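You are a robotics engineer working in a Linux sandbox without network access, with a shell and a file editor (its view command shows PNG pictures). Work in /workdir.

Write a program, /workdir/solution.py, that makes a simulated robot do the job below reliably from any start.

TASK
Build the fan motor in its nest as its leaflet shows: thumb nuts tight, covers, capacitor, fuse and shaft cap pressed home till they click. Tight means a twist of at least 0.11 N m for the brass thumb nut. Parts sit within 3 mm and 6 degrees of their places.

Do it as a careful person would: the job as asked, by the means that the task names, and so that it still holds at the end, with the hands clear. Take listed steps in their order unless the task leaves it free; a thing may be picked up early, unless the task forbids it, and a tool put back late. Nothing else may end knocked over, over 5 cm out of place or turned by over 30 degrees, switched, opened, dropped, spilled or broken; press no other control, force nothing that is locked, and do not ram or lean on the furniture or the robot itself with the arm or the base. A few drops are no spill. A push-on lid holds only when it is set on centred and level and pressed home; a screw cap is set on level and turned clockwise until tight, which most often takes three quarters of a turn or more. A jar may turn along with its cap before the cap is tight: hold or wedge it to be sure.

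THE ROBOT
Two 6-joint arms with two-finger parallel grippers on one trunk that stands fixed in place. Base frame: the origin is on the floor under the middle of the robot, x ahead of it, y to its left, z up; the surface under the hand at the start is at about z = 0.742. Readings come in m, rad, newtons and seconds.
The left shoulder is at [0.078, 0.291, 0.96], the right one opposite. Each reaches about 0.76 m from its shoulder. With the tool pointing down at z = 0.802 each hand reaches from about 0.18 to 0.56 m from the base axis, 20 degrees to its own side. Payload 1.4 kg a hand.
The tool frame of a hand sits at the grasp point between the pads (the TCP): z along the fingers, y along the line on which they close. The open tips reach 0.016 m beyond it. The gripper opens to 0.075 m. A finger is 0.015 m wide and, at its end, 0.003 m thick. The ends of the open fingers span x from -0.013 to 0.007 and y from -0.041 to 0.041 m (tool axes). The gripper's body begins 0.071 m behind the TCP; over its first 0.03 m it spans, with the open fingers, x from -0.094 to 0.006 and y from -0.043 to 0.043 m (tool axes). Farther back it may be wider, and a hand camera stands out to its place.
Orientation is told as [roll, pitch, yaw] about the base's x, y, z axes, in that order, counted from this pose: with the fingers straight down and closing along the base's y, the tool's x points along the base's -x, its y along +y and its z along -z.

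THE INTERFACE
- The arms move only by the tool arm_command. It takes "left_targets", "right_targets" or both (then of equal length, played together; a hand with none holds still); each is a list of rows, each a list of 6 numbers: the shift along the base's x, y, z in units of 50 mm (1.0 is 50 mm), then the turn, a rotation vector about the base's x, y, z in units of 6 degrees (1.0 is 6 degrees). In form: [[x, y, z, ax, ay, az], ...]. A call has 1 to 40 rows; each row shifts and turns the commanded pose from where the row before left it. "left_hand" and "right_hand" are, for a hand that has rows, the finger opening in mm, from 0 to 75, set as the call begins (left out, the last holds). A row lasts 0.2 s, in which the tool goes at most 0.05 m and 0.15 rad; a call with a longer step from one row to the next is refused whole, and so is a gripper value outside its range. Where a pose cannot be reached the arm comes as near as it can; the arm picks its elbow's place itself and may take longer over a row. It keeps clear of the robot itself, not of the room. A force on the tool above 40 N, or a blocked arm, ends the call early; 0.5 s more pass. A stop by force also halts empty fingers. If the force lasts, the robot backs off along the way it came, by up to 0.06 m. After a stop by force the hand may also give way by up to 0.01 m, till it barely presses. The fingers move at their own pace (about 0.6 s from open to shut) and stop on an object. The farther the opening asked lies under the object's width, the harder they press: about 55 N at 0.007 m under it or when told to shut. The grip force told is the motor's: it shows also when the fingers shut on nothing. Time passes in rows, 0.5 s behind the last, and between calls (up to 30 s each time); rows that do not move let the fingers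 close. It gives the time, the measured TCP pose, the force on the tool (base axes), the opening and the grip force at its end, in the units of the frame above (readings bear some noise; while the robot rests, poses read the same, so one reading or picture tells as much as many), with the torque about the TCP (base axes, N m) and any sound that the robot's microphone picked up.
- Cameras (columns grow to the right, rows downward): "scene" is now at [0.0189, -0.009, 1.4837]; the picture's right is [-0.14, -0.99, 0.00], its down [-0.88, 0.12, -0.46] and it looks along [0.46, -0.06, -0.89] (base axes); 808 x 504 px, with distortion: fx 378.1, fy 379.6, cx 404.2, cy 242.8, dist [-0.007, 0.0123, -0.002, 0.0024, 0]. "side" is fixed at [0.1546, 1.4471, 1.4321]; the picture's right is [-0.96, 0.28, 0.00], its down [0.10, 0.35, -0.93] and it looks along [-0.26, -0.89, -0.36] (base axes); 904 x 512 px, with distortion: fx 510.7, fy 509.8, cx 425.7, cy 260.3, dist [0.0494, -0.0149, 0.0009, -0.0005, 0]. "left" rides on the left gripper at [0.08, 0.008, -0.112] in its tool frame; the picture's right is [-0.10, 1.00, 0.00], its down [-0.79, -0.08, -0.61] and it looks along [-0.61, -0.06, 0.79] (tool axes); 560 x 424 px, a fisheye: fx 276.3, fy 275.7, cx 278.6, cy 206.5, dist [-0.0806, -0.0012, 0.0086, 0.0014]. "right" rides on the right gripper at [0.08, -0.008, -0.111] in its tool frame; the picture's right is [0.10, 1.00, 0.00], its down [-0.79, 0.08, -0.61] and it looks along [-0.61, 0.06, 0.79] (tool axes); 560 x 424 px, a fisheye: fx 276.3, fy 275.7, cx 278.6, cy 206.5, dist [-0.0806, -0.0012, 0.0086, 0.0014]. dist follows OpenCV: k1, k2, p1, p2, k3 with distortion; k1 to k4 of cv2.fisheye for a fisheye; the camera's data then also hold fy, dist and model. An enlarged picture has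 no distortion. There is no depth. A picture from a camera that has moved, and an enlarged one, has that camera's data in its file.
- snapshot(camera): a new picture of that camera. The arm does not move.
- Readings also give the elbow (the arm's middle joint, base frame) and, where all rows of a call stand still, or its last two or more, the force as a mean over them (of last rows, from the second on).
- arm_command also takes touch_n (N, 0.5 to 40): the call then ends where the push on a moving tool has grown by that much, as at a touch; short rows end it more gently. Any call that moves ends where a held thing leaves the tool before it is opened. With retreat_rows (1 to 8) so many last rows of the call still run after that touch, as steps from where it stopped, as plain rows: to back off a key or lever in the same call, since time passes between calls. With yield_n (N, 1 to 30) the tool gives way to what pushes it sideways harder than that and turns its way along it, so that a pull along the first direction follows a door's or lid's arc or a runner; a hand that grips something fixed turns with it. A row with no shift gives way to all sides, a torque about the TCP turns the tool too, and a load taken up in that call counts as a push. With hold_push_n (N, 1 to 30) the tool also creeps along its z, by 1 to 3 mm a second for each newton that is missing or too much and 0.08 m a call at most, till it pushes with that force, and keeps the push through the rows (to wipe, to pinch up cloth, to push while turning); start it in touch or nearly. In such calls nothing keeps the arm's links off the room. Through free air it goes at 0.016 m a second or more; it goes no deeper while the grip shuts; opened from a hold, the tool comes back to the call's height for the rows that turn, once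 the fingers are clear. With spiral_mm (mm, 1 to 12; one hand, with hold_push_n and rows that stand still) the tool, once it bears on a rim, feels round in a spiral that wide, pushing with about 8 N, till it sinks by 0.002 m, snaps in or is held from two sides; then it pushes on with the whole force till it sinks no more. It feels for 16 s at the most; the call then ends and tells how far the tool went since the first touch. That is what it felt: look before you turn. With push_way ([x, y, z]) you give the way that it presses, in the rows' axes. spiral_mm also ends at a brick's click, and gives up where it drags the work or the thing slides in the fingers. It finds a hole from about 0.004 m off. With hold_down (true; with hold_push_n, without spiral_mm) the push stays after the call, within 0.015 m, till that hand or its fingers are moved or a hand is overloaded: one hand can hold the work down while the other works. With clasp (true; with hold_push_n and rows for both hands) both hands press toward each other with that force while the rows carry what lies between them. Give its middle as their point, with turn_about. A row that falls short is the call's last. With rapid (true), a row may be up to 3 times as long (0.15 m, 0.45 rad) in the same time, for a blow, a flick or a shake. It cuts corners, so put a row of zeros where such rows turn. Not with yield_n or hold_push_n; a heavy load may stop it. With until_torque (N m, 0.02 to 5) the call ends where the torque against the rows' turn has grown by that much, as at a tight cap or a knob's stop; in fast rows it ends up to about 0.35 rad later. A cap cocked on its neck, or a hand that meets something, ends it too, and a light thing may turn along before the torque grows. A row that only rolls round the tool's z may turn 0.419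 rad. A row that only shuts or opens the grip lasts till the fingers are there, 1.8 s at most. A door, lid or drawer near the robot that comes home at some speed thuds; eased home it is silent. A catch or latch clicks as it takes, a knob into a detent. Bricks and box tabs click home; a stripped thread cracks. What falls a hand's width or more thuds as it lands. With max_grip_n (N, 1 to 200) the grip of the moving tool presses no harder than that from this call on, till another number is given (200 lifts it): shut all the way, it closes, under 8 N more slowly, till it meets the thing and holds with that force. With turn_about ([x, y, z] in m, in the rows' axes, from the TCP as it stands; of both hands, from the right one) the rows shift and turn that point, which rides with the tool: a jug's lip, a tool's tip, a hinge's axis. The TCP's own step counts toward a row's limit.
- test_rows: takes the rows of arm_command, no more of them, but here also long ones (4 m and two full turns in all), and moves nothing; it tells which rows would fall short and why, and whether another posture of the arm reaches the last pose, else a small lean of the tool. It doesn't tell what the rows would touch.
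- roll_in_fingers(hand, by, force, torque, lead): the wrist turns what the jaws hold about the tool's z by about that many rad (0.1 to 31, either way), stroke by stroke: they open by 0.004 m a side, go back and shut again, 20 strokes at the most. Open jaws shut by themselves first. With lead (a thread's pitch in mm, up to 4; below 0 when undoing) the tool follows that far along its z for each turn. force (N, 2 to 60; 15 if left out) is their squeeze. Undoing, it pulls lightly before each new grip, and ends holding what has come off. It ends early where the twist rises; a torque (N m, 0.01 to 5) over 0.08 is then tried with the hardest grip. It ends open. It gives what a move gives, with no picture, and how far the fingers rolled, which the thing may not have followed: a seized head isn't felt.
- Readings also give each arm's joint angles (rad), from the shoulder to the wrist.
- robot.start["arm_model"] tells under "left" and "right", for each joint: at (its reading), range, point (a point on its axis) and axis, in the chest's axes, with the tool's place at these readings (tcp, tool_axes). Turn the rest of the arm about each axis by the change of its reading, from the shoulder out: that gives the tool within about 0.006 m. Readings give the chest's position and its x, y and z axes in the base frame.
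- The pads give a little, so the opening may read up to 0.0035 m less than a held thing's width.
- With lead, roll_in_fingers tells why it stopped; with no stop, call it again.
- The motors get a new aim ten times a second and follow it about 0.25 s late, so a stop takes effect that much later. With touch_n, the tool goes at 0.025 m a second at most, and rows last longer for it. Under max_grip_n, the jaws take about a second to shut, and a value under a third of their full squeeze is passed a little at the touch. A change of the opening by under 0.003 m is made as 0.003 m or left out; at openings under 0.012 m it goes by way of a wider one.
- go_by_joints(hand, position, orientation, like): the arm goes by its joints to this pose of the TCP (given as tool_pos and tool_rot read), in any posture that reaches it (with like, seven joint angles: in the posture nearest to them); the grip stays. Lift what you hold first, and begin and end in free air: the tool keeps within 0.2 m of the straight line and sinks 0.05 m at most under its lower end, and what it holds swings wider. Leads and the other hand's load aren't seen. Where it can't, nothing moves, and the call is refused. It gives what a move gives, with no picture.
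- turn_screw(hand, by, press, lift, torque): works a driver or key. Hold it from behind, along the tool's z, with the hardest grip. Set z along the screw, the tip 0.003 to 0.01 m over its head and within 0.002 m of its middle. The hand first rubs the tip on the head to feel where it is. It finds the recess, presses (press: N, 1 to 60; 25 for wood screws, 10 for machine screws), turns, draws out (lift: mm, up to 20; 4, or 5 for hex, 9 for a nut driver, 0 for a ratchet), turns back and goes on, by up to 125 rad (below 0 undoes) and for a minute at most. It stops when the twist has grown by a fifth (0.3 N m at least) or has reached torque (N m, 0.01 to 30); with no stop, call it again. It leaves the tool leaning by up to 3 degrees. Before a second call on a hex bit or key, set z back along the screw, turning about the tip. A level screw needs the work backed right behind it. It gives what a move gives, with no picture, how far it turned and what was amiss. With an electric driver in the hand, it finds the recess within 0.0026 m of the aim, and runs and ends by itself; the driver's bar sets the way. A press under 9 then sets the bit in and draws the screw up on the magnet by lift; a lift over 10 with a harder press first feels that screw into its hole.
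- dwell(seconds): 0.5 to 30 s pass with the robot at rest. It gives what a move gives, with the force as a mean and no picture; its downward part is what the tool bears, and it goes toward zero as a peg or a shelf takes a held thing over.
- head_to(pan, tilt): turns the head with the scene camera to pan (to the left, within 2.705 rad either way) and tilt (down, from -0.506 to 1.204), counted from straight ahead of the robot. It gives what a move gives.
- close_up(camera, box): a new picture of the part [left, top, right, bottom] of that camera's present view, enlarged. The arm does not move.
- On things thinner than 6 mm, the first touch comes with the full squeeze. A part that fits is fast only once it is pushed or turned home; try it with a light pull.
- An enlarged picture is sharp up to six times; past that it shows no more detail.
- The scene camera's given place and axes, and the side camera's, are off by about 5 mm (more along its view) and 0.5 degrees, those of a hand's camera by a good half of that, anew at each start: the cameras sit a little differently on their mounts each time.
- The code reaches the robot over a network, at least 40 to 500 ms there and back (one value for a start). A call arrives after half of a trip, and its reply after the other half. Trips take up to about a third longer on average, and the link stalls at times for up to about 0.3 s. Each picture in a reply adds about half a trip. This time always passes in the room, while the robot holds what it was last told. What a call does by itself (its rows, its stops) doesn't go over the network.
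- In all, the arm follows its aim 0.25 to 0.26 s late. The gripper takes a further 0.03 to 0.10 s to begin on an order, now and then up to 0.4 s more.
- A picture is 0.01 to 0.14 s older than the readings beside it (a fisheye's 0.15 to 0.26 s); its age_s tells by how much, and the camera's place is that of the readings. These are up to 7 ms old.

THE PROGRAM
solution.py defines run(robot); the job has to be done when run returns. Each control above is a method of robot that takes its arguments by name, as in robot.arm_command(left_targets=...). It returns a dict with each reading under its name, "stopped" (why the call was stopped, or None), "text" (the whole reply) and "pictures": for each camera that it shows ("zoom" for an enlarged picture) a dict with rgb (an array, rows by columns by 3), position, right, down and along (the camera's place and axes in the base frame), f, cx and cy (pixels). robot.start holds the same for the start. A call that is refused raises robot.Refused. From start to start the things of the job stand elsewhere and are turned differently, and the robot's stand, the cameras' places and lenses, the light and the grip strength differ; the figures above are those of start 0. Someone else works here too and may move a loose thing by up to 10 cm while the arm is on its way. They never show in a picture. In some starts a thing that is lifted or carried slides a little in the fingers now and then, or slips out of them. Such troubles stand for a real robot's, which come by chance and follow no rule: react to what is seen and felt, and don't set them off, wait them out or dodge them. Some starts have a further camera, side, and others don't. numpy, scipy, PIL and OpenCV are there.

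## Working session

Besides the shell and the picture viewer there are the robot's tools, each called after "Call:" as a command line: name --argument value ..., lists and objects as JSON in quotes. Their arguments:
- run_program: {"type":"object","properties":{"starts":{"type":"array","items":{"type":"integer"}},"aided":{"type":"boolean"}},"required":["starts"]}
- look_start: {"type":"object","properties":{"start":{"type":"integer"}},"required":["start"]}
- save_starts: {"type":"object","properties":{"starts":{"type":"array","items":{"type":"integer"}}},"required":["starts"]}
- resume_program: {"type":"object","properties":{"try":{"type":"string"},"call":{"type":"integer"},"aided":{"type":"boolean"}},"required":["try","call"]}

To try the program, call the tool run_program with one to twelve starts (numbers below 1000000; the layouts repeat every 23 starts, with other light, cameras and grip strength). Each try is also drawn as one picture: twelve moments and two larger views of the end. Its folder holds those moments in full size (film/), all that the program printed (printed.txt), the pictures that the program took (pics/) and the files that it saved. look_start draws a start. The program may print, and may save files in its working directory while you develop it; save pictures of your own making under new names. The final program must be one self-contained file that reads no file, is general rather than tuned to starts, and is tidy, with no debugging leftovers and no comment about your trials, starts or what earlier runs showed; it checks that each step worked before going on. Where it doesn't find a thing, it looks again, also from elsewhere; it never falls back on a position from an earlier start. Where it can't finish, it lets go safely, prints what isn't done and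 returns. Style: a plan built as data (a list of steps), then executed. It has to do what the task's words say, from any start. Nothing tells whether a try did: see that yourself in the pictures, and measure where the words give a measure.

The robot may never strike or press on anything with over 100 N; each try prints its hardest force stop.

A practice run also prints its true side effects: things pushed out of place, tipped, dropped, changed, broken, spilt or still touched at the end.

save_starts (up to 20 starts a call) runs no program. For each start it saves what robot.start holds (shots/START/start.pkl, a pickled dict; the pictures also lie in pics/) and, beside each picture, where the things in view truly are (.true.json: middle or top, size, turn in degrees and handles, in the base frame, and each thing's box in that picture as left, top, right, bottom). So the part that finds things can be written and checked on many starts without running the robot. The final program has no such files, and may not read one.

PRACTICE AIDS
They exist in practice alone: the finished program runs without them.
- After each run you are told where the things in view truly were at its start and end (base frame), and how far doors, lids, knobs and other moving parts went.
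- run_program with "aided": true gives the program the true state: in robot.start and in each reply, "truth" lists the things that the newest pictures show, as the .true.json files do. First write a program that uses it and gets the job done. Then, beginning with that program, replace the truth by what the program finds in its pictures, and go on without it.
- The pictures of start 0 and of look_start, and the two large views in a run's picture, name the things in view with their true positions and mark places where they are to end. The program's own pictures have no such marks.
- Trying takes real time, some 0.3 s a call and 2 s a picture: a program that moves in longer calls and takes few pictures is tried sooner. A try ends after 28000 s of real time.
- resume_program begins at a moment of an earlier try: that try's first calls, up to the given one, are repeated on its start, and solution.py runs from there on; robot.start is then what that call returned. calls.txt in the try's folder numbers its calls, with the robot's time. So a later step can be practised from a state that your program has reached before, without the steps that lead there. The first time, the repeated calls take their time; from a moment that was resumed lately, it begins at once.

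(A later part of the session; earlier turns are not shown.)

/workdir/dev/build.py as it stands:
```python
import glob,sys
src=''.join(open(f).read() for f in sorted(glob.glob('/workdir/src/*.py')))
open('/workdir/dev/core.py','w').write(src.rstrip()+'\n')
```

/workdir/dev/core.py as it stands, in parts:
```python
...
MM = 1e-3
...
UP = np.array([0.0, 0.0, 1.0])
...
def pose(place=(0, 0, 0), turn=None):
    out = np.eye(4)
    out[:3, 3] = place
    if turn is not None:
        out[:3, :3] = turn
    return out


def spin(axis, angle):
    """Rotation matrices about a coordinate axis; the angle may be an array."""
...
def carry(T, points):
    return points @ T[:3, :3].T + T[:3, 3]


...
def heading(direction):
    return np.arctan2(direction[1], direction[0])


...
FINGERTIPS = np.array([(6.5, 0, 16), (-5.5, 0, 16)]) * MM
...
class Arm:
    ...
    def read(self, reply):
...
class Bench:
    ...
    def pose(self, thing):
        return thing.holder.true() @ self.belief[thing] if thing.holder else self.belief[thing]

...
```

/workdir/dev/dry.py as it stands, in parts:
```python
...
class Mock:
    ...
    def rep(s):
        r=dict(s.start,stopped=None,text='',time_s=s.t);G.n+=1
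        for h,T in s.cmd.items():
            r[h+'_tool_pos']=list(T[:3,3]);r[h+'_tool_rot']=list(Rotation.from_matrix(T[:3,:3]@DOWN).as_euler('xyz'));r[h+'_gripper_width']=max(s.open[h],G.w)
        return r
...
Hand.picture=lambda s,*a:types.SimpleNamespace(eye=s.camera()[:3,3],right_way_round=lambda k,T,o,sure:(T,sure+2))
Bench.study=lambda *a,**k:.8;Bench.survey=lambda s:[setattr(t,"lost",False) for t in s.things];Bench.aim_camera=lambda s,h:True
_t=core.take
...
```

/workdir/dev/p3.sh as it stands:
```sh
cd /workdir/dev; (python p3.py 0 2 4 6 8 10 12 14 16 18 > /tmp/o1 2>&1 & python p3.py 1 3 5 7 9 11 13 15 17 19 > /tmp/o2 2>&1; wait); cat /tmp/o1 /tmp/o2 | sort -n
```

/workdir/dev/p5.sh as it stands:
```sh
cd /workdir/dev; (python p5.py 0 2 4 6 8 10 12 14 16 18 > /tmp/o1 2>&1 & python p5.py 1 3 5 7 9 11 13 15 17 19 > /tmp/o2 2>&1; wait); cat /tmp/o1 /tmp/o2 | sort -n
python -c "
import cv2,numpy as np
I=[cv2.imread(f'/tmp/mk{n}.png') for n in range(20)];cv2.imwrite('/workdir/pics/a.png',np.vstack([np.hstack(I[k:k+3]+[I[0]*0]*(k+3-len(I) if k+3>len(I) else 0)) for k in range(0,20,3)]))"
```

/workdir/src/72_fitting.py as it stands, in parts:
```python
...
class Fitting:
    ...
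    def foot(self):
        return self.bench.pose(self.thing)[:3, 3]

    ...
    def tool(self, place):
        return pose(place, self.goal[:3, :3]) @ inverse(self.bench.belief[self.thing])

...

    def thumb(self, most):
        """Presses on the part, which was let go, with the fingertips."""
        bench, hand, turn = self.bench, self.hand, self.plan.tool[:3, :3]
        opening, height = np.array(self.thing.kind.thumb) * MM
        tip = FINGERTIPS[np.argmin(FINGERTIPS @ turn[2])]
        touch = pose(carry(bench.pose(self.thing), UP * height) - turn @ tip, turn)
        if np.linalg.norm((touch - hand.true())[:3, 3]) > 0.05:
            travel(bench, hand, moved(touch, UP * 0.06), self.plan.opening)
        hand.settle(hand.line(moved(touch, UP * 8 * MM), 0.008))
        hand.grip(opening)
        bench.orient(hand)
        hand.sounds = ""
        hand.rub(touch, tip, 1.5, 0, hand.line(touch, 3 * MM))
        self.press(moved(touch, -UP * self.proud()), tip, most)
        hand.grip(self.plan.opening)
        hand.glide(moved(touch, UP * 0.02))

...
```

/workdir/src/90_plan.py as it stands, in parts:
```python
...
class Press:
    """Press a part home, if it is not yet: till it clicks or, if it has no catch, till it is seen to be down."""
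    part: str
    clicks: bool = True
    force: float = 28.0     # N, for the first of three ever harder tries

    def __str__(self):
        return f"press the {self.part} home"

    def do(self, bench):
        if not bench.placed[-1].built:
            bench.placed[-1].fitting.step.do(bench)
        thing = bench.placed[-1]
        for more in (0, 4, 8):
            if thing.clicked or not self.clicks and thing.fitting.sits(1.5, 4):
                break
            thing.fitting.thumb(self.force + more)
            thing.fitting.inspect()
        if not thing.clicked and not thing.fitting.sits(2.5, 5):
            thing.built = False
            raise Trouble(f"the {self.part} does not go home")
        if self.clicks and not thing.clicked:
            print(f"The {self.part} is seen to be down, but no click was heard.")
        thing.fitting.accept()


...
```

```bash
cd /workdir && cat src/20_models.py | sed -n 1,174p; cat dev/harness.py; cat dev/mk.py
```

```text
# ---------------------------------------------------------------- the things of the job

STANDING, LYING, UPSIDE_DOWN, ON_EDGE = range(4)
ATTITUDES = np.eye(3), spin(1, np.pi / 2), spin(0, np.pi), spin(0, np.pi / 2)


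@dataclass
class Mark:
    """Pairs of close places on a face (mm), some of which differ in brightness by over `level` if its sign is 1, and none if it is -1."""
    pairs: np.ndarray
    normal: np.ndarray
    sign: int
    level: float


@dataclass(eq=False)
class Kind:
    """A sort of thing. Its z is up when it is built in, from its foot; sizes are in mm."""
    solids: list
    colours: tuple          # dark and bright end of each of its colours, in balanced light
    holds: tuple = ()       # how far down, as heights over its foot, the fingertips may reach; the best first
    jaws: tuple = (0, 0)    # its width there along x and y
    turns: int = 0          # how many turns about z leave it the same; 0 if it is round
    reversible: bool = False
    stands: bool = True     # whether it is likely to be found standing
    lies: bool = False
    marks: tuple = ()       # what tells its ends apart
    squash: float = 99.0    # how far under its width the fingers are sent
    thumb: tuple = ()       # the opening with which the fingertips press on it, and at what height
    weight: float = 0.0     # N

    def __post_init__(self):
        self.corners = np.vstack([solid.corners for solid in self.solids])
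        self.height = self.corners[:, 2].max()
        self.middle = UP * self.height / 2
        self.radius = np.linalg.norm(self.corners - self.middle, axis=1).max()
        self.skin = np.vstack([solid.skin() for solid in self.solids if np.ptp(solid.z) > MM])
        self.bulk = max(self.solids, key=lambda solid: solid.half.prod())
        self.square = abs(self.height / 2 - self.bulk.half[1]) < 2 * MM
        self.attitudes = [STANDING, LYING] + [UPSIDE_DOWN] * (not self.reversible and not self.marks) + [ON_EDGE] * (self.turns == 2 and not self.square)

    def attitude(self, T):
        """How it rests at a pose, as far as its outline shows."""
        if abs(T[2, 2]) > 0.7 or abs(T[2, 1]) > 0.7 and self.turns == 2 and self.square:
            return UPSIDE_DOWN if T[2, 2] < 0 and UPSIDE_DOWN in self.attitudes else STANDING
        return ON_EDGE if abs(T[2, 1]) > 0.7 and ON_EDGE in self.attitudes else LYING

    def turned_over(self, T, angle=np.pi):
        return T @ motion(np.r_[0, 0, 0, angle, 0, 0], self.middle)

    def resting(self, place, yaw, attitude):
        """Its pose on the table with its bulk over a place; if it lies, with its top toward `yaw`."""
        turn = spin(2, yaw) @ ATTITUDES[attitude]
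        height = -((self.corners - self.bulk.middle) @ turn[2]).min()
        return pose(np.r_[place[:2], TABLE_Z + height] - turn @ self.bulk.middle, turn)


def four(x, y):
    return [(x, y), (-x, y), (-x, -y), (x, -y)]


def label(x, y, z, *bands):
    """Marks for a box: large print on its top, bands with and without print on its broad faces, and none elsewhere."""
    def patch(normal, sign, xs, ys, zs, lag=(0, 0.6, 0)):
        grid = np.array(list(itertools.product(xs, ys, zs)))
        return Mark(np.array([grid - lag, grid + lag]), np.array(normal), sign, 0.08)

    across, deep = np.linspace(-0.65 * y, 0.65 * y, 21), np.linspace(-0.3 * x, 0.3 * x, 6)
    return (patch(UP, 1, deep, across, [z]), patch(-UP, -1, deep, across, [0]),
            *(patch((0, side, 0), -1, deep, [side * y], np.linspace(0.2 * z, 0.8 * z, 21), (0, 0, 0.6)) for side in (1, -1)),
            *(patch((side, 0, 0), sign, [side * x], across, np.linspace(low, high, 6)) for side in (1, -1) for sign, low, high in bands))


def mouth(radius, step, height):
    """Marks for a cap: the edge of a hole in its foot and a step round its top, and neither at the other end."""
    ring = spin(2, np.arange(48) * np.pi / 24)[:, :, 0]
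    ends = [Mark(np.array([ring * 3, ring * 5.3]) + UP * z, -sign * UP, sign, 0.3) for z, sign in ((0, 1), (height, -1))]
    return (*ends, *(Mark(np.array([[radius * way + UP * (z + up + lag) for way in arc for up in np.linspace(-0.7, 0.7, 8)] for lag in (-0.3, 0.3)]),
                          arc[3], sign, 0.025) for arc in np.split(ring, 8) for z, sign in ((step, 1), (height - step, -1))))


def cover(colour):
    return Kind([Prism(21.2, (0, 20.5), bore=19, bevel=0.4, shows="tbs"),
                 Prism(21.2, (20.5, 22.5), bore=5.1, bevel=0.4, mouth=0.8, shows="tT"),
                 Prism(11.5, (22, 25), bore=8.8, bevel=0.4, mouth=0.8, shows="tT")],
                (colour,), holds=(10, 14, 17), jaws=(42.4, 42.4), thumb=(31, 22.5))


POSTS = four(31.5, 31.5)
MAT = (77, 94, 76)
GREEN = ((48, 59, 47), (92, 112, 91))
BROWN = ((66, 48, 40), (128, 94, 78))
WOOD = ((105, 70, 38), (200, 146, 92))
STEEL = ((115, 110, 102), (215, 210, 204))
PAPER = ((160, 152, 132), (240, 232, 210))
BLACK = ((20, 21, 19), (82, 78, 75))

NEST = Kind([Prism((92.5, 52.4), (0, 9.6), 0.3), Prism((79.9, 39.8), (9.6, 13), 8, shows="t"),
             Prism(10.6, (12.6, 23.1), bore=8.55, bevel=0.4, mouth=0.8, shows="tsT"),
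             Prism((12.4, 22.5), (13, 17), 0.3, bore=(9.5, 19.6), at=(66, 0), shows="tbTBo"),
             Prism((10.45, 14.5), (13, 17), 0.3, bore=(7.55, 11.6), at=(-66, 0), shows="tbTBo"),
             *(Prism(6, (13, 49.85), at=at) for at in POSTS),
             *(Prism(2.32, (49.8, 88), at=at, shows="s") for at in POSTS),
             *(Prism(2.5, (88, 100), at=at, bevel=0.8, shows="tso") for at in POSTS),
             *(Prism(2.8, (12.4, 15.1), at=at, shows="t") for at in four(86.2, 46.2)),
             *(Prism((16.8, 6.4), (9.6, 12.4), 0.3, at=at, shows="") for at in four(75.7, 46.2)),
             *(Prism((6.2, 10.7), (9.6, 12.4), 0.3, at=at, shows="") for at in four(86.3, 29.1))],
            (WOOD, STEEL), turns=1)

KINDS = {
    "stator": Kind([Prism(40, (12, 30), 8.2, bore=23.5), Prism(34.8, (0, 12), bore=26, shows=""),
                    Prism(34.8, (30, 41.5), bore=26, bevel=3, shows="to"),
                    *(Prism(3, (29.9, 30), at=at, shows="t") for at in POSTS)],
                   (((100, 50, 20), (215, 125, 62)), BLACK), holds=(32,), jaws=(69.6, 69.6), turns=4, weight=5.6),
    "shield": Kind([Prism(40, (15.8, 18.8), 8.2, bore=4.8, shows="tb"),
                    Prism(10.55, (18.4, 28.7), bore=8.55, bevel=0.4, mouth=0.8, shows="tsT"),
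                    *(Prism(6, (0, 15.8), at=at, bore=2.9, shows="bs") for at in POSTS),
                    *(Prism(2.85, (18.7, 18.8), at=at, shows="t") for at in POSTS),
                    *(Prism(5.2, (18.7, 18.8), at=at, shows="t") for at in ((29, 0), (0, 29), (-29, 0), (0, -29)))],
                   (STEEL,), holds=(20.3,), jaws=(21.1, 21.1), turns=4, weight=0.7),
    "rotor": Kind([Prism(4, (0, 33.3), bevel=1.2, shows="bs"), Prism(22.5, (33.3, 55.6), bevel=1.55, shows="tbso"),
                   Prism(21, (33.3, 55.6), shows="tb"), Prism(4, (54.4, 135), bevel=1.2, shows="ts")],
                  (STEEL,), holds=(68, 90, 112, 14), jaws=(8, 8), lies=True, weight=2.6),
    "blue cover": cover(((25, 42, 62), (88, 118, 168))),
    "black cover": cover(BLACK),
    "felt ring": Kind([Prism(18, (0, 16), bore=11.2, bevel=0.3)], (((115, 106, 82), (228, 210, 168)),),
                      holds=(8, 11), jaws=(36, 36), reversible=True, squash=3.5, thumb=(27, 16)),
    "capacitor": Kind([Prism((9, 19), (0, 30), 0.9, bevel=0.9)], (BLACK, ((70, 66, 62), (118, 110, 102))), holds=(12,), jaws=(18, 38), turns=2, thumb=(0, 30),
                      stands=False, lies=True, marks=label(9, 19, 30, (1, 19, 25), (-1, 2.5, 6))),
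    "fuse": Kind([Prism((7, 11), (0, 24), 0.6, bevel=0.6)], (((125, 120, 108), (240, 232, 218)),),
                 holds=(9,), jaws=(14, 22), turns=2, thumb=(0, 24), stands=False, lies=True, marks=label(7, 11, 24, (1, 15.5, 19.5), (-1, 13.1, 13.9), (-1, 2.5, 5.5))),
    "shaft cap": Kind([Prism(7.5, (0, 20.1), bevel=0.4, shows="tbso"), Prism(7.2, (20.1, 21.7), shows="to"),
                       Prism(4.8, (21.7, 23.3), shows="")], (((112, 88, 14), (232, 190, 54)),),
                      holds=(6,), jaws=(15, 15), thumb=(0, 23.3), stands=False, lies=True, marks=mouth(7.4, 20, 23.3)),
    "spacer": Kind([Prism(8, (0, 12), bore=4.5, bevel=0.4, mouth=0.8, shows="tbsT")], (((55, 16, 12), (175, 76, 65)),),
                   holds=(3.5, 5.5), jaws=(16, 16), reversible=True),
    "nut": Kind([Prism(8.7, (3.7, 14), bore=2.9, mouth=0.8, shows="tbT"), Prism(8.97, (4.5, 13.2), bore=8, shows="s"),
                 Prism(6.4, (0, 3.7), bore=2.9, shows="bs")],
                (((52, 43, 12), (235, 200, 95)),), holds=(4,), jaws=(18, 18)),
    "bush": Kind([Prism(8, (0, 20), bore=4.5, bevel=0.4, mouth=0.8, shows="tbsT")], (((42, 27, 8), (215, 158, 90)),),
                 holds=(12,), jaws=(16, 16), thumb=(10, 20), reversible=True),
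    "stand": Kind([Prism(33.4, (0, 7.8), bevel=0.5), Prism(26.1, (7.8, 44.8), bore=4.8, bevel=0.5, shows="tsT")],
                  (WOOD,), holds=(28, 35), jaws=(52.2, 52.2), turns=1, weight=0.7),
}

LEAFLET = Hull([(x, y, z) for x in (-215, 215) for y, z in ((0, 0), (160, 260), (165, 0))])
LEAFLET_FACE = np.array([(x, 0.615 * z, z) for x in np.arange(-0.215, 0.22, 0.012) for z in np.arange(0, 0.265, 0.012)])
SHELF = Hull(list(itertools.product((-110, 168), (-435, 435), (800, 863))))
SHELF_EDGE = np.array([(x, y, z) for y in np.arange(-0.435, 0.44, 0.015) for x, z in (
    *((0.168, z) for z in np.linspace(0.8, 0.863, 5)), *((x, 0.863) for x in np.arange(0.033, 0.16, 0.015)))])

FINGER = [(6.5, 0, 16), (-5.5, 0, 16), (6.5, 3, 16), (-5.5, 3, 16), (-19, 0, 0), (-19, 7, 0), (7, 7, 0), (7, 0, -70),
          (7, 29, -70), (7, 27, -48), (-64, 0, -42), (-64, 26, -42), (-90, 0, -65), (-90, 29, -65)]
FINGERTIPS = np.array([(6.5, 0, 16), (-5.5, 0, 16)]) * MM
PAD = np.array([-1, 0, 10]) * MM
SIGHT = np.array([-0.55, 0, 0.83])
OPEN_FINGERS = [Wire([(x, side * (37.5 + y), z) for x, y, z in line]) for side in (1, -1) for line in (
    [(6.3, 0, 15.6), (-4.5, 0, 15.5), (-12.2, 0, 7.5), (-18.9, 0, -0.6), (-31.8, 0, -20.7), (-45, 0, -40.8)],
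    [(7.8, 1.8, 13.6), (7.8, 3, 7.6), (7.9, 4.2, -0.4)])]
HAND_BODY = [Hull(list(itertools.product(*box))) for box in (
    ((-95, 8), (-46, 46), (-64, -102)), ((-80, -8), (-36, 36), (-100, -270)),
    ((0, 80), (-14, 14), (-117, -131)))]
HAND_BODY.append(Hull(np.array(list(itertools.product((-12, 12), (-20, 20), (-12, 12)))) @ spin(1, 38 * DEG) + (87, 0, -121.5)))


@functools.lru_cache(None)
def fingers(opening_mm):
    return [Hull([(x, side * (y + opening_mm / 2), z) for x, y, z in FINGER]) for side in (1, -1)]


def gripper(opening):
    return fingers(round(opening / MM)) + HAND_BODY
"""dev harness: logging, overlays, state pickles"""
import sys,os,pickle,io,types,traceback,time
sys.path.insert(0,'/workdir/dev')
import numpy as np,cv2
np.set_printoptions(precision=1,suppress=True,linewidth=200)
C=types.ModuleType('core');sys.modules['core']=C
_src=open('/workdir/dev/core.py').read();open('core_used.py','w').write(_src);exec(compile(_src,os.path.abspath('core_used.py'),'exec'),C.__dict__)
from core import *
G=types.SimpleNamespace(n=0,t=0,B=None,R=None,truth=None,on=True,hook=None)
LOG=open('log.txt','w',buffering=1)
def log(*a): print(G.n,'%.0fs'%G.t,*a,file=LOG)
class Proxy:
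    def __init__(s,r): s._r=r;s.start=r.start;s.Refused=r.Refused
    def __getattr__(s,k):
        f=getattr(s._r,k)
        def g(**kw):
            G.n+=1;r=f(**kw);G.t=r.get('time_s',G.t);G.last=r
            if r.get('truth'):G.truth=r['truth']
            if r.get('stopped'):log('STOPPED',r['stopped'])
            for line in r.get('text','').split('\n'):
                if line and not line.startswith(('left','right','chest','head pan','time_s','stopped','stops so far')) and k!='close_up':log('TEXT',line[:260])
            return r
        return g
class P(pickle.Pickler):
    def persistent_id(s,o):
        if isinstance(o,Proxy):return 'robot'
        if isinstance(o,C.Kind):return next(k for k,v in {**KINDS,'nest':NEST}.items() if v is o)
        if isinstance(o,C.View):return 'none'
class U(pickle.Unpickler):
    def persistent_load(s,k): return G.R if k=='robot' else None if k=='none' else {**KINDS,'nest':NEST}[k]
def save(tag,*st):
    with open(f'state_{tag}_{G.n}.pkl','wb') as f:P(f).dump((G.n,G.B,st))
def load(path):
    G.n,G.B,st=U(open(path,'rb')).load()
    for t in G.B.things:
        if t.strain is None:t.strain=np.eye(4)
    for h in G.B.hands:h.__dict__.setdefault('sounds','');h.__dict__.setdefault('most_grip',200)
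    G.B.__dict__.setdefault('frame',(808,504));G.B.__dict__.setdefault('shunned',[])
    return st
def rel(T):
    N=G.B.pose(G.B.nest);L=inverse(N)@T;p=L[:3,3]/MM;p[2]=(T[2,3]-TABLE_Z)/MM
    return 'at %s tilt %s yaw %.1f'%(p,np.degrees(L[:2,2]),np.degrees(np.arctan2(L[1,0],L[0,0])))
def held(h): return next((t for t in G.B.things if t.holder is h),None) if G.B else None
def wrapm(cls,name,after=None,before=None):
    f=getattr(cls,name)
    def g(*a,**k):
        x=before(*a,**k) if before else None
        r=f(*a,**k)
        if after:after(r,x,*a,**k)
        return r
    setattr(cls,name,g)
def a_send(r,x,h,aims,*a,**k):
    if G.B is None or G.B.nest.lost:return
    t=held(h);who=[f.name for f in traceback.extract_stack()[:-2] if f.name not in('g','move','send')][-2:]
    log(' ',h.side[0],'.'.join(who),len(aims),rel(G.B.pose(t)) if t else 'tcp %s'%(h.true()[:3,3]/MM),'F',h.wrench[:3],'w%.1f g%.0f'%(h.width/MM,h.squeeze),'Tz%.2f'%h.wrench[5] if 'stroke' in who else '')
wrapm(C.Hand,'send',a_send)
NL=open('nudge.txt','w',buffering=1)
def a_nudge(r,x,h,point,shift): print(*np.round(np.r_[x[0]*1e3,(x[1]-x[0])*1e3,(h.aim-x[0])*1e3,(h.q-x[0])*1e3,h.bias(h.q)*1e3,shift*1e3,(carry(h.true(),point)-carry(h.true(x[0]),point))*1e3,h.wrench[2]],2),file=NL)
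wrapm(C.Hand,'nudge',a_nudge,lambda h,*a:(h.q,h.aim))
def a_fit(r,x,*a,**k): G.fit=r
wrapm(C.View,'fit',a_fit)
def a_study(r,x,B,h,V,t,*a,**k):
    f=G.fit;tw=twist_of(f.motion,f.about)
    log('   see',t.name,'ok' if r else 'NO','sup %.2f n%d'%(f.support,f.count),'d',tw[:3]/MM,tw[3:]/DEG,rel(B.pose(t)) if t is not B.nest else '')
    if not hasattr(V,'im'):V.im=(255*(V.rgb/255.)**.75).astype(np.uint8);pickle.dump((dict(rgb=None,f=V.f,cx=V.centre[0],cy=V.centre[1]),V.camera,h.true(),h.width,t.name,x),open(f'v_{G.n}.pkl','wb'));cv2.imwrite(f'raw_{G.n}.png',V.rgb[...,::-1])
    cam=V.camera;V.camera=h.camera()
    Pt,_=V.edges(B.bodies(B.group(t)),B.in_the_way(h,V,t),8)
    for u in V.project(Pt):cv2.circle(V.im,tuple(int(round(x*16)) for x in u),18,((255,0,255) if t.holder else (0,255,255)) if r else (255,0,0),-1,cv2.LINE_AA,4)
    V.camera=cam;cv2.imwrite(f'look_{G.n}.jpg',V.im[::-1,::-1,::-1])
wrapm(C.Bench,'study',a_study,lambda B,h,V,t,*a,**k:B.pose(t))
def a_plan(p,x,B,t,*a,**k):
    pit=lambda T:np.arctan2(-T[2,0],-T[2,2])/DEG
    log('PLAN',t.name,p and '%s pitch %.0f>%.0f final %s cost %.1f open %.0f goal %s'%(p.hand.side,pit(B.pose(t)@p.grasp),pit(p.tool),p.final,p.cost,p.opening/MM,rel(p.goal)))
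wrapm(C,'plan_carry',a_plan);wrapm(C,'plan_held',a_plan);wrapm(C,'plan_aside',a_plan);wrapm(C,'plan_rough',a_plan)
wrapm(C.Bench,'read_marks',lambda r,x,B,h,t:t.kind.marks and log('   marks %.1f>%.1f'%(x,t.sure),'FLIP'*(not r)),lambda B,h,t:t.sure)
C.print=lambda *a:log('PRINT',*a)
wrapm(C.Bench,'recognise',lambda r,x,B,h,t:r or log('OTHERWISE',t.name,rel(B.pose(t))))
def a_over(S,x,B):
    G.S=S;cv2.imwrite(f'over_{G.n}.png',S.view.rgb[...,::-1])
wrapm(C.Bench,'overview',a_over)
def a_survey(r,x,B,*a,**k):
    G.B=B;log('SURVEY lost',[t.name for t in B.things if t.lost])
    V=G.S.view;im=V.rgb.copy()
    for u in V.project(V.edges(B.bodies(B.present()),(),4)[0]):cv2.circle(im,tuple(int(round(x*16)) for x in u),10,(255,0,255),-1,cv2.LINE_AA,4)
    cv2.imwrite(f'survey_{G.n}.jpg',im[...,::-1]);G.S=None
wrapm(C.Bench,'survey',a_survey)
wrapm(C.Bench,'aim_camera',lambda r,x,B,h:log('mount',r,'%.2f'%G.fit.support,twist_of(G.fit.motion,G.fit.about)*1e3))
def a_cal(r,x,B,h): log('offsets',h.side,h.error()*1e3,'trim',h.trim*1e3)
wrapm(C,'calibrate',a_cal)
wrapm(C,'turn_nut',lambda r,x,h,st,se,sw,an:log('TWIST %.3f sweep %.0f lean %.0f asked %.1f turns'%(r,sw/DEG,angle_between(st[:3,2],-UP)/DEG,an/6.28)))
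wrapm(C,'fetch',lambda r,x,*a,**k:save('f%02d'%G.k,*r))
def go(robot,steps,state=None,extra=None,fix=None,tries=2):
    C.TRIES=tries
    G.R=Proxy(robot);k=-1;skip=None
    try:
        if state:
            import glob
            st=load(sorted(glob.glob(f'/workdir/runs/{state[0]}*/state_*_{state[1]}.pkl'))[-1])
            if st:
                f=C.fetch
                def once(*a,**kw): C.fetch=f;return st
                C.fetch=once
            if fix:fix(G.B)
        else: G.B=C.Bench(G.R,[s.part for s in PLAN if isinstance(s,Place)])
        for k in steps:
            G.k=k
            if k==skip:continue
            if C.fetch.__name__!='once':save('s%02d'%k)
            log('==== STEP',k,PLAN[k]);open('mem.txt','a').write('%d cpu %.0f peak %.0f\n'%(k,time.process_time(),__import__('resource').getrusage(0).ru_maxrss/1024))
            if not C.perform(G.B,PLAN[k]):
                print('GAVE UP at',k,PLAN[k],'call',G.n)
                if k not in(3,4,5,6,14,20,22,24,26,32,33):break
                skip=k+1 if k in(3,5,32) else None
        save('s%02d'%(k+1))
        if extra:extra(G.B)
        else:
            with tolerated():C.clear_hands(G.B)
        print('done',G.n,'calls')
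    except Exception as e:
        log(traceback.format_exc());print('FAIL at call',G.n,repr(e)[:200])
# solution.py = harness with the core embedded (reads no file)
import sys
h=open('/workdir/dev/harness.py').read().replace("sys.path.insert(0,'/workdir/dev')\n","").replace("_src=open('/workdir/dev/core.py').read()","_src="+repr(open('/workdir/dev/core.py').read()))
open('/workdir/solution.py','w').write(h+"\ndef run(robot):\n    go(robot,range(len(PLAN)),tries=%s)\n"%sys.argv[1])
```

```bash
cd /workdir && python - <<'E'
import sys;sys.path.insert(0,'dev')
from ed import *
rep('src/72_fitting.py','''    def thumb(self, most):
        """Presses on the part, which was let go, with the fingertips."""
        bench, hand, turn = self.bench, self.hand, self.plan.tool[:3, :3]
        opening, height = np.array(self.thing.kind.thumb) * MM
        tip = FINGERTIPS[np.argmin(FINGERTIPS @ turn[2])]
        touch = pose(carry(bench.pose(self.thing), UP * height) - turn @ tip, turn)
''','''    def thumb(self, most, ahead, aside):
        """Presses with the fingertips on the part, which was let go, some mm off its middle as seen from the arm."""
        bench, hand, turn = self.bench, self.hand, self.plan.tool[:3, :3]
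        opening, height = np.array(self.thing.kind.thumb) * MM
        tip = FINGERTIPS[np.argmin(FINGERTIPS @ turn[2])]
        shift = spin(2, heading(self.foot() - hand.base)) @ (ahead, aside, 0) * MM
        touch = pose(carry(bench.pose(self.thing), UP * height) + shift - turn @ tip, turn)
''')
rep('src/90_plan.py','''    force: float = 28.0     # N, for the first of three ever harder tries
''','''    force: float = 28.0     # N, at first; later tries are harder and off the middle, in case the part is cocked
''')
rep('src/90_plan.py','''        for more in (0, 4, 8):
''','''        for more, ahead, aside in ((0, 0, 0), (2, 3.5, 0), (4, 1.5, 2), (4, 1.5, -2), (6, -2, 0), (8, 4.5, 0)):
''')
rep('src/90_plan.py','thumb(self.force + more)','thumb(self.force + more, ahead, aside)')
E
cat dev/ed.py; python dev/build.py; cd dev; (timeout 500 python dry.py 0 > /tmp/d0 2>&1 & timeout 500 python dry.py 7 > /tmp/d1 2>&1; wait); cat /tmp/d0 /tmp/d1
```

```text
def rep(f,a,b,n=1):
    f='/workdir/src/'+f if '/' not in f else f
    s=open(f).read();assert s.count(a)>=1,(f,a);open(f,'w').write(s.replace(a,b) if n==0 else s.replace(a,b,n))
def between(f,a,b,new):
    f='/workdir/src/'+f if '/' not in f else f
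    s=open(f).read();i=s.index(a);j=s.index(b,i) if b else len(s);open(f,'w').write(s[:i]+new+s[j:])
The fuse is seen to be down, but no click was heard.
The capacitor is seen to be down, but no click was heard.
The black cover is seen to be down, but no click was heard.
Traceback (most recent call last):
  File "/workdir/dev/dry.py", line 44, in <module>
    try:st.do(B)
        ~~~~~^^^
  File "/workdir/dev/core.py", line 2497, in do
    screw_down(bench, bench.last_built("nut"), carry(bench.pose(bench.nest), np.array(self.seat) * MM))
    ~~~~~~~~~~^^^^^^^^^^^^^^^^^^^^^^^^^^^^^^^^^^^^^^^^^^^^^^^^^^^^^^^^^^^^^^^^^^^^^^^^^^^^^^^^^^^^^^^^^
  File "/workdir/dev/core.py", line 2344, in screw_down
    if not bench.choose(hand, nut, [pose(seat + UP * rise * MM) for rise in (0, 3, 6)], spread((0.7, 0.7, 1.5), 1)):
           ~~~~~~~~~~~~^^^^^^^^^^^^^^^^^^^^^^^^^^^^^^^^^^^^^^^^^^^^^^^^^^^^^^^^^^^^^^^^^^^^^^^^^^^^^^^^^^^^^^^^^^^^
  File "/workdir/dev/core.py", line 1410, in choose
    supports.append(self.match(hand, view, thing)[0].support)
                    ~~~~~~~~~~^^^^^^^^^^^^^^^^^^^
  File "/workdir/dev/core.py", line 1378, in match
    search = reach if reach * view.f / np.linalg.norm(about - view.eye) > 14 else 0
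                              ^^^^^^
AttributeError: 'types.SimpleNamespace' object has no attribute 'f'
The fuse is seen to be down, but no click was heard.
The capacitor is seen to be down, but no click was heard.
The black cover is seen to be down, but no click was heard.
Traceback (most recent call last):
  File "/workdir/dev/dry.py", line 44, in <module>
    try:st.do(B)
        ~~~~~^^^
  File "/workdir/dev/core.py", line 2497, in do
    screw_down(bench, bench.last_built("nut"), carry(bench.pose(bench.nest), np.array(self.seat) * MM))
    ~~~~~~~~~~^^^^^^^^^^^^^^^^^^^^^^^^^^^^^^^^^^^^^^^^^^^^^^^^^^^^^^^^^^^^^^^^^^^^^^^^^^^^^^^^^^^^^^^^^
  File "/workdir/dev/core.py", line 2344, in screw_down
    if not bench.choose(hand, nut, [pose(seat + UP * rise * MM) for rise in (0, 3, 6)], spread((0.7, 0.7, 1.5), 1)):
           ~~~~~~~~~~~~^^^^^^^^^^^^^^^^^^^^^^^^^^^^^^^^^^^^^^^^^^^^^^^^^^^^^^^^^^^^^^^^^^^^^^^^^^^^^^^^^^^^^^^^^^^^
  File "/workdir/dev/core.py", line 1410, in choose
    supports.append(self.match(hand, view, thing)[0].support)
                    ~~~~~~~~~~^^^^^^^^^^^^^^^^^^^
  File "/workdir/dev/core.py", line 1378, in match
    search = reach if reach * view.f / np.linalg.norm(about - view.eye) > 14 else 0
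                              ^^^^^^
AttributeError: 'types.SimpleNamespace' object has no attribute 'f'
```

```bash
cd /workdir/dev && sed -i 's/^Bench.study=lambda/Bench.match=lambda *a:[types.SimpleNamespace(support=.8)];Bench.study=lambda/' dry.py && (timeout 500 python dry.py 0 > /tmp/d0 2>&1 & timeout 500 python dry.py 7 > /tmp/d1 2>&1; wait); cat /tmp/d0 /tmp/d1 | grep -v "no click"
```

```text
0 0:7/0 1:25/0 2:32/0 3:170/59 4:171/0 5:96/37 6:171/0 7:55/1 8:0/0 9:44/3 10:0/0 11:43/10 12:172/0 13:48/1 14:0/2 15:48/1 16:45/0 17:45/1 18:52/1 19:45/1 20:55/1 21:40/0 22:63/1 23:45/0 24:72/1 25:45/0 26:66/1 27:60/0 28:0/0 29:51/1 30:0/0 31:64/1 32:171/0 33:102/3 34:172/0 35:0/0 total 2281 917
7 0:6/0 1:26/0 2:33/0 3:95/2 4:171/0 5:89/1 6:172/0 7:55/1 8:0/0 9:41/2 10:0/0 11:51/5 12:173/0 13:44/1 14:76/9 15:41/1 16:90/6 17:56/0 18:53/0 19:47/0 20:41/0 21:40/0 22:56/0 23:39/0 24:61/1 25:45/0 26:58/0 27:59/0 28:0/0 29:42/0 30:0/0 31:52/0 32:172/0 33:50/1 34:172/0 35:0/0 total 2210 903
```

```bash
cd /workdir/dev && timeout 560 bash p5.sh 2>&1 | tail -30
```

```text
0 ['capac 0.42(0.29,0.00) 0.06(0.42,0.18) 0.04(0.54,-0.32)']
1 ['shaft 0.39(0.63,-0.59) 0.10(0.40,-0.33) 0.06(0.63,-0.49)']
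2 ['shaft 0.68(0.78,-0.17) 0.17(0.90,-0.22) 0.10(0.56,-0.20)']
3 ['shaft 0.40(0.36,-0.31) 0.09(0.63,-0.16) 0.08(0.48,-0.29)']
4 ['shaft 0.26(0.63,-0.37) 0.10(0.63,-0.68) 0.10(0.37,-0.31)']
5 ['bush LOST']
6 ['shaft 0.91(0.62,0.10) 0.19(0.84,-0.07) 0.06(0.61,0.14)']
7 ['capac 0.37(0.63,-0.17) 0.07(0.85,-0.10) 0.05(0.38,0.02)']
8 ['capac 0.43(0.65,-0.17) 0.07(0.41,-0.04) 0.05(0.63,-0.42)']
9 ['shaft 0.71(0.39,0.14) 0.17(0.85,-0.11) 0.10(0.46,-0.21)', 'fuse 0.42(0.57,-0.20) 0.03(0.51,-0.15) 0.03(0.74,-0.02)']
10 []
11 ['shaft 0.79(0.40,-0.01) 0.21(0.70,-0.30) 0.11(0.63,-0.33)']
12 ['nut LOST']
13 []
14 ['shaft 0.77(0.70,0.02) 0.21(0.79,-0.29) 0.12(0.72,-0.32)', 'fuse 0.37(0.54,-0.20) 0.10(0.74,-0.03) 0.03(0.53,-0.07)']
15 ['capac 0.40(0.59,-0.16) 0.05(0.59,-0.38) 0.04(0.32,0.05)']
16 ['shaft 0.15(0.76,-0.15) 0.13(0.59,-0.17) 0.11(0.56,0.04)']
17 ['shaft 0.67(0.66,-0.04) 0.19(0.61,-0.33) 0.16(0.58,-0.21)', 'fuse 0.43(0.51,-0.13) 0.10(0.77,-0.30) 0.07(0.72,-0.40)']
18 ['capac 0.33(0.28,-0.06) 0.09(0.41,0.10) 0.05(0.59,-0.27)']
19 ['shaft 0.89(0.51,0.03) 0.18(0.93,-0.05) 0.09(0.43,-0.03)']
```

```bash
cd /workdir/dev && timeout 570 bash p3.sh 2>&1 | cut -c1-260 | tail -30
```

```text
0 fuse:r10>10,r50>-40,r8>8,l28>28 89s
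1 [shaft cap r38~-0 c3.7 >0.29] 14s
2 [shaft cap r53~29 c13.6 >0.33] l22/64 15s
3  15s
4 fuse:r34>34,l10>10,r50>-40,r4>4 [shaft cap r30 c6.8 >0.36] rotor:r-31>52R 15s
5  16s
6 rotor:l38>38,l-34>56 17s
7 [nut l12~-19 c7.5 >0.38] [shaft cap l30 c4.4 >0.42] rotor:l34>26R,r-30>60R l15/64 18s
8 [capacitor r30~0 c2.0 >0.34] capac:r2>2,l50>-40,r32>32 [shaft cap r30 c6.6 >0.42] 13s
9  17s
10 l22/64 13s
11 bush:l24>24,l16>16 rotor:r-9>76R 17s
12 bush:l28>28,r16>16 [shield r28 c3.2 >0.41] STUCK:nut l19/64 [nut r40~46 c15.4 >0.36] nut:r16>16 13s
13  14s
14 [stand r40 c3.8 >0.43] [shaft cap r56~0 c8.4 >0.37] rotor:r42>38R,l-34>56R r45/64 back:(np.True_, np.float64(3.8)) 13s
15 bush:l24>24,r16>16 felt :r24>24,r-16>-16 d10 15s
16 [shaft cap r51~28 c11.1 >0.34] l22/64 11s
17 [shield r24 c3.0 >0.39] [stand r48 c5.9 >0.41] [shaft cap r38~0 c2.3 >0.38] r22/64 back:(np.True_, np.float64(4.7)) 17s
18  18s
19 [fuse l50~-0 c1.9 >0.30] fuse:r22>22,l-38>52,l28>28 l49/24 12s
```

```bash
cd /workdir && python dev/build.py && python dev/mk.py 5 && python -c "import ast;ast.parse(open('solution.py').read())"; df -h /workdir | tail -1; du -sh runs; free -m
```

```text
/dev/vda        252G  9.9G   72G  13% /
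7.9G	runs
               total        used        free      shared  buff/cache   available
Mem:            3984         397        2571          13        1273        3586
Swap:              0           0           0
```

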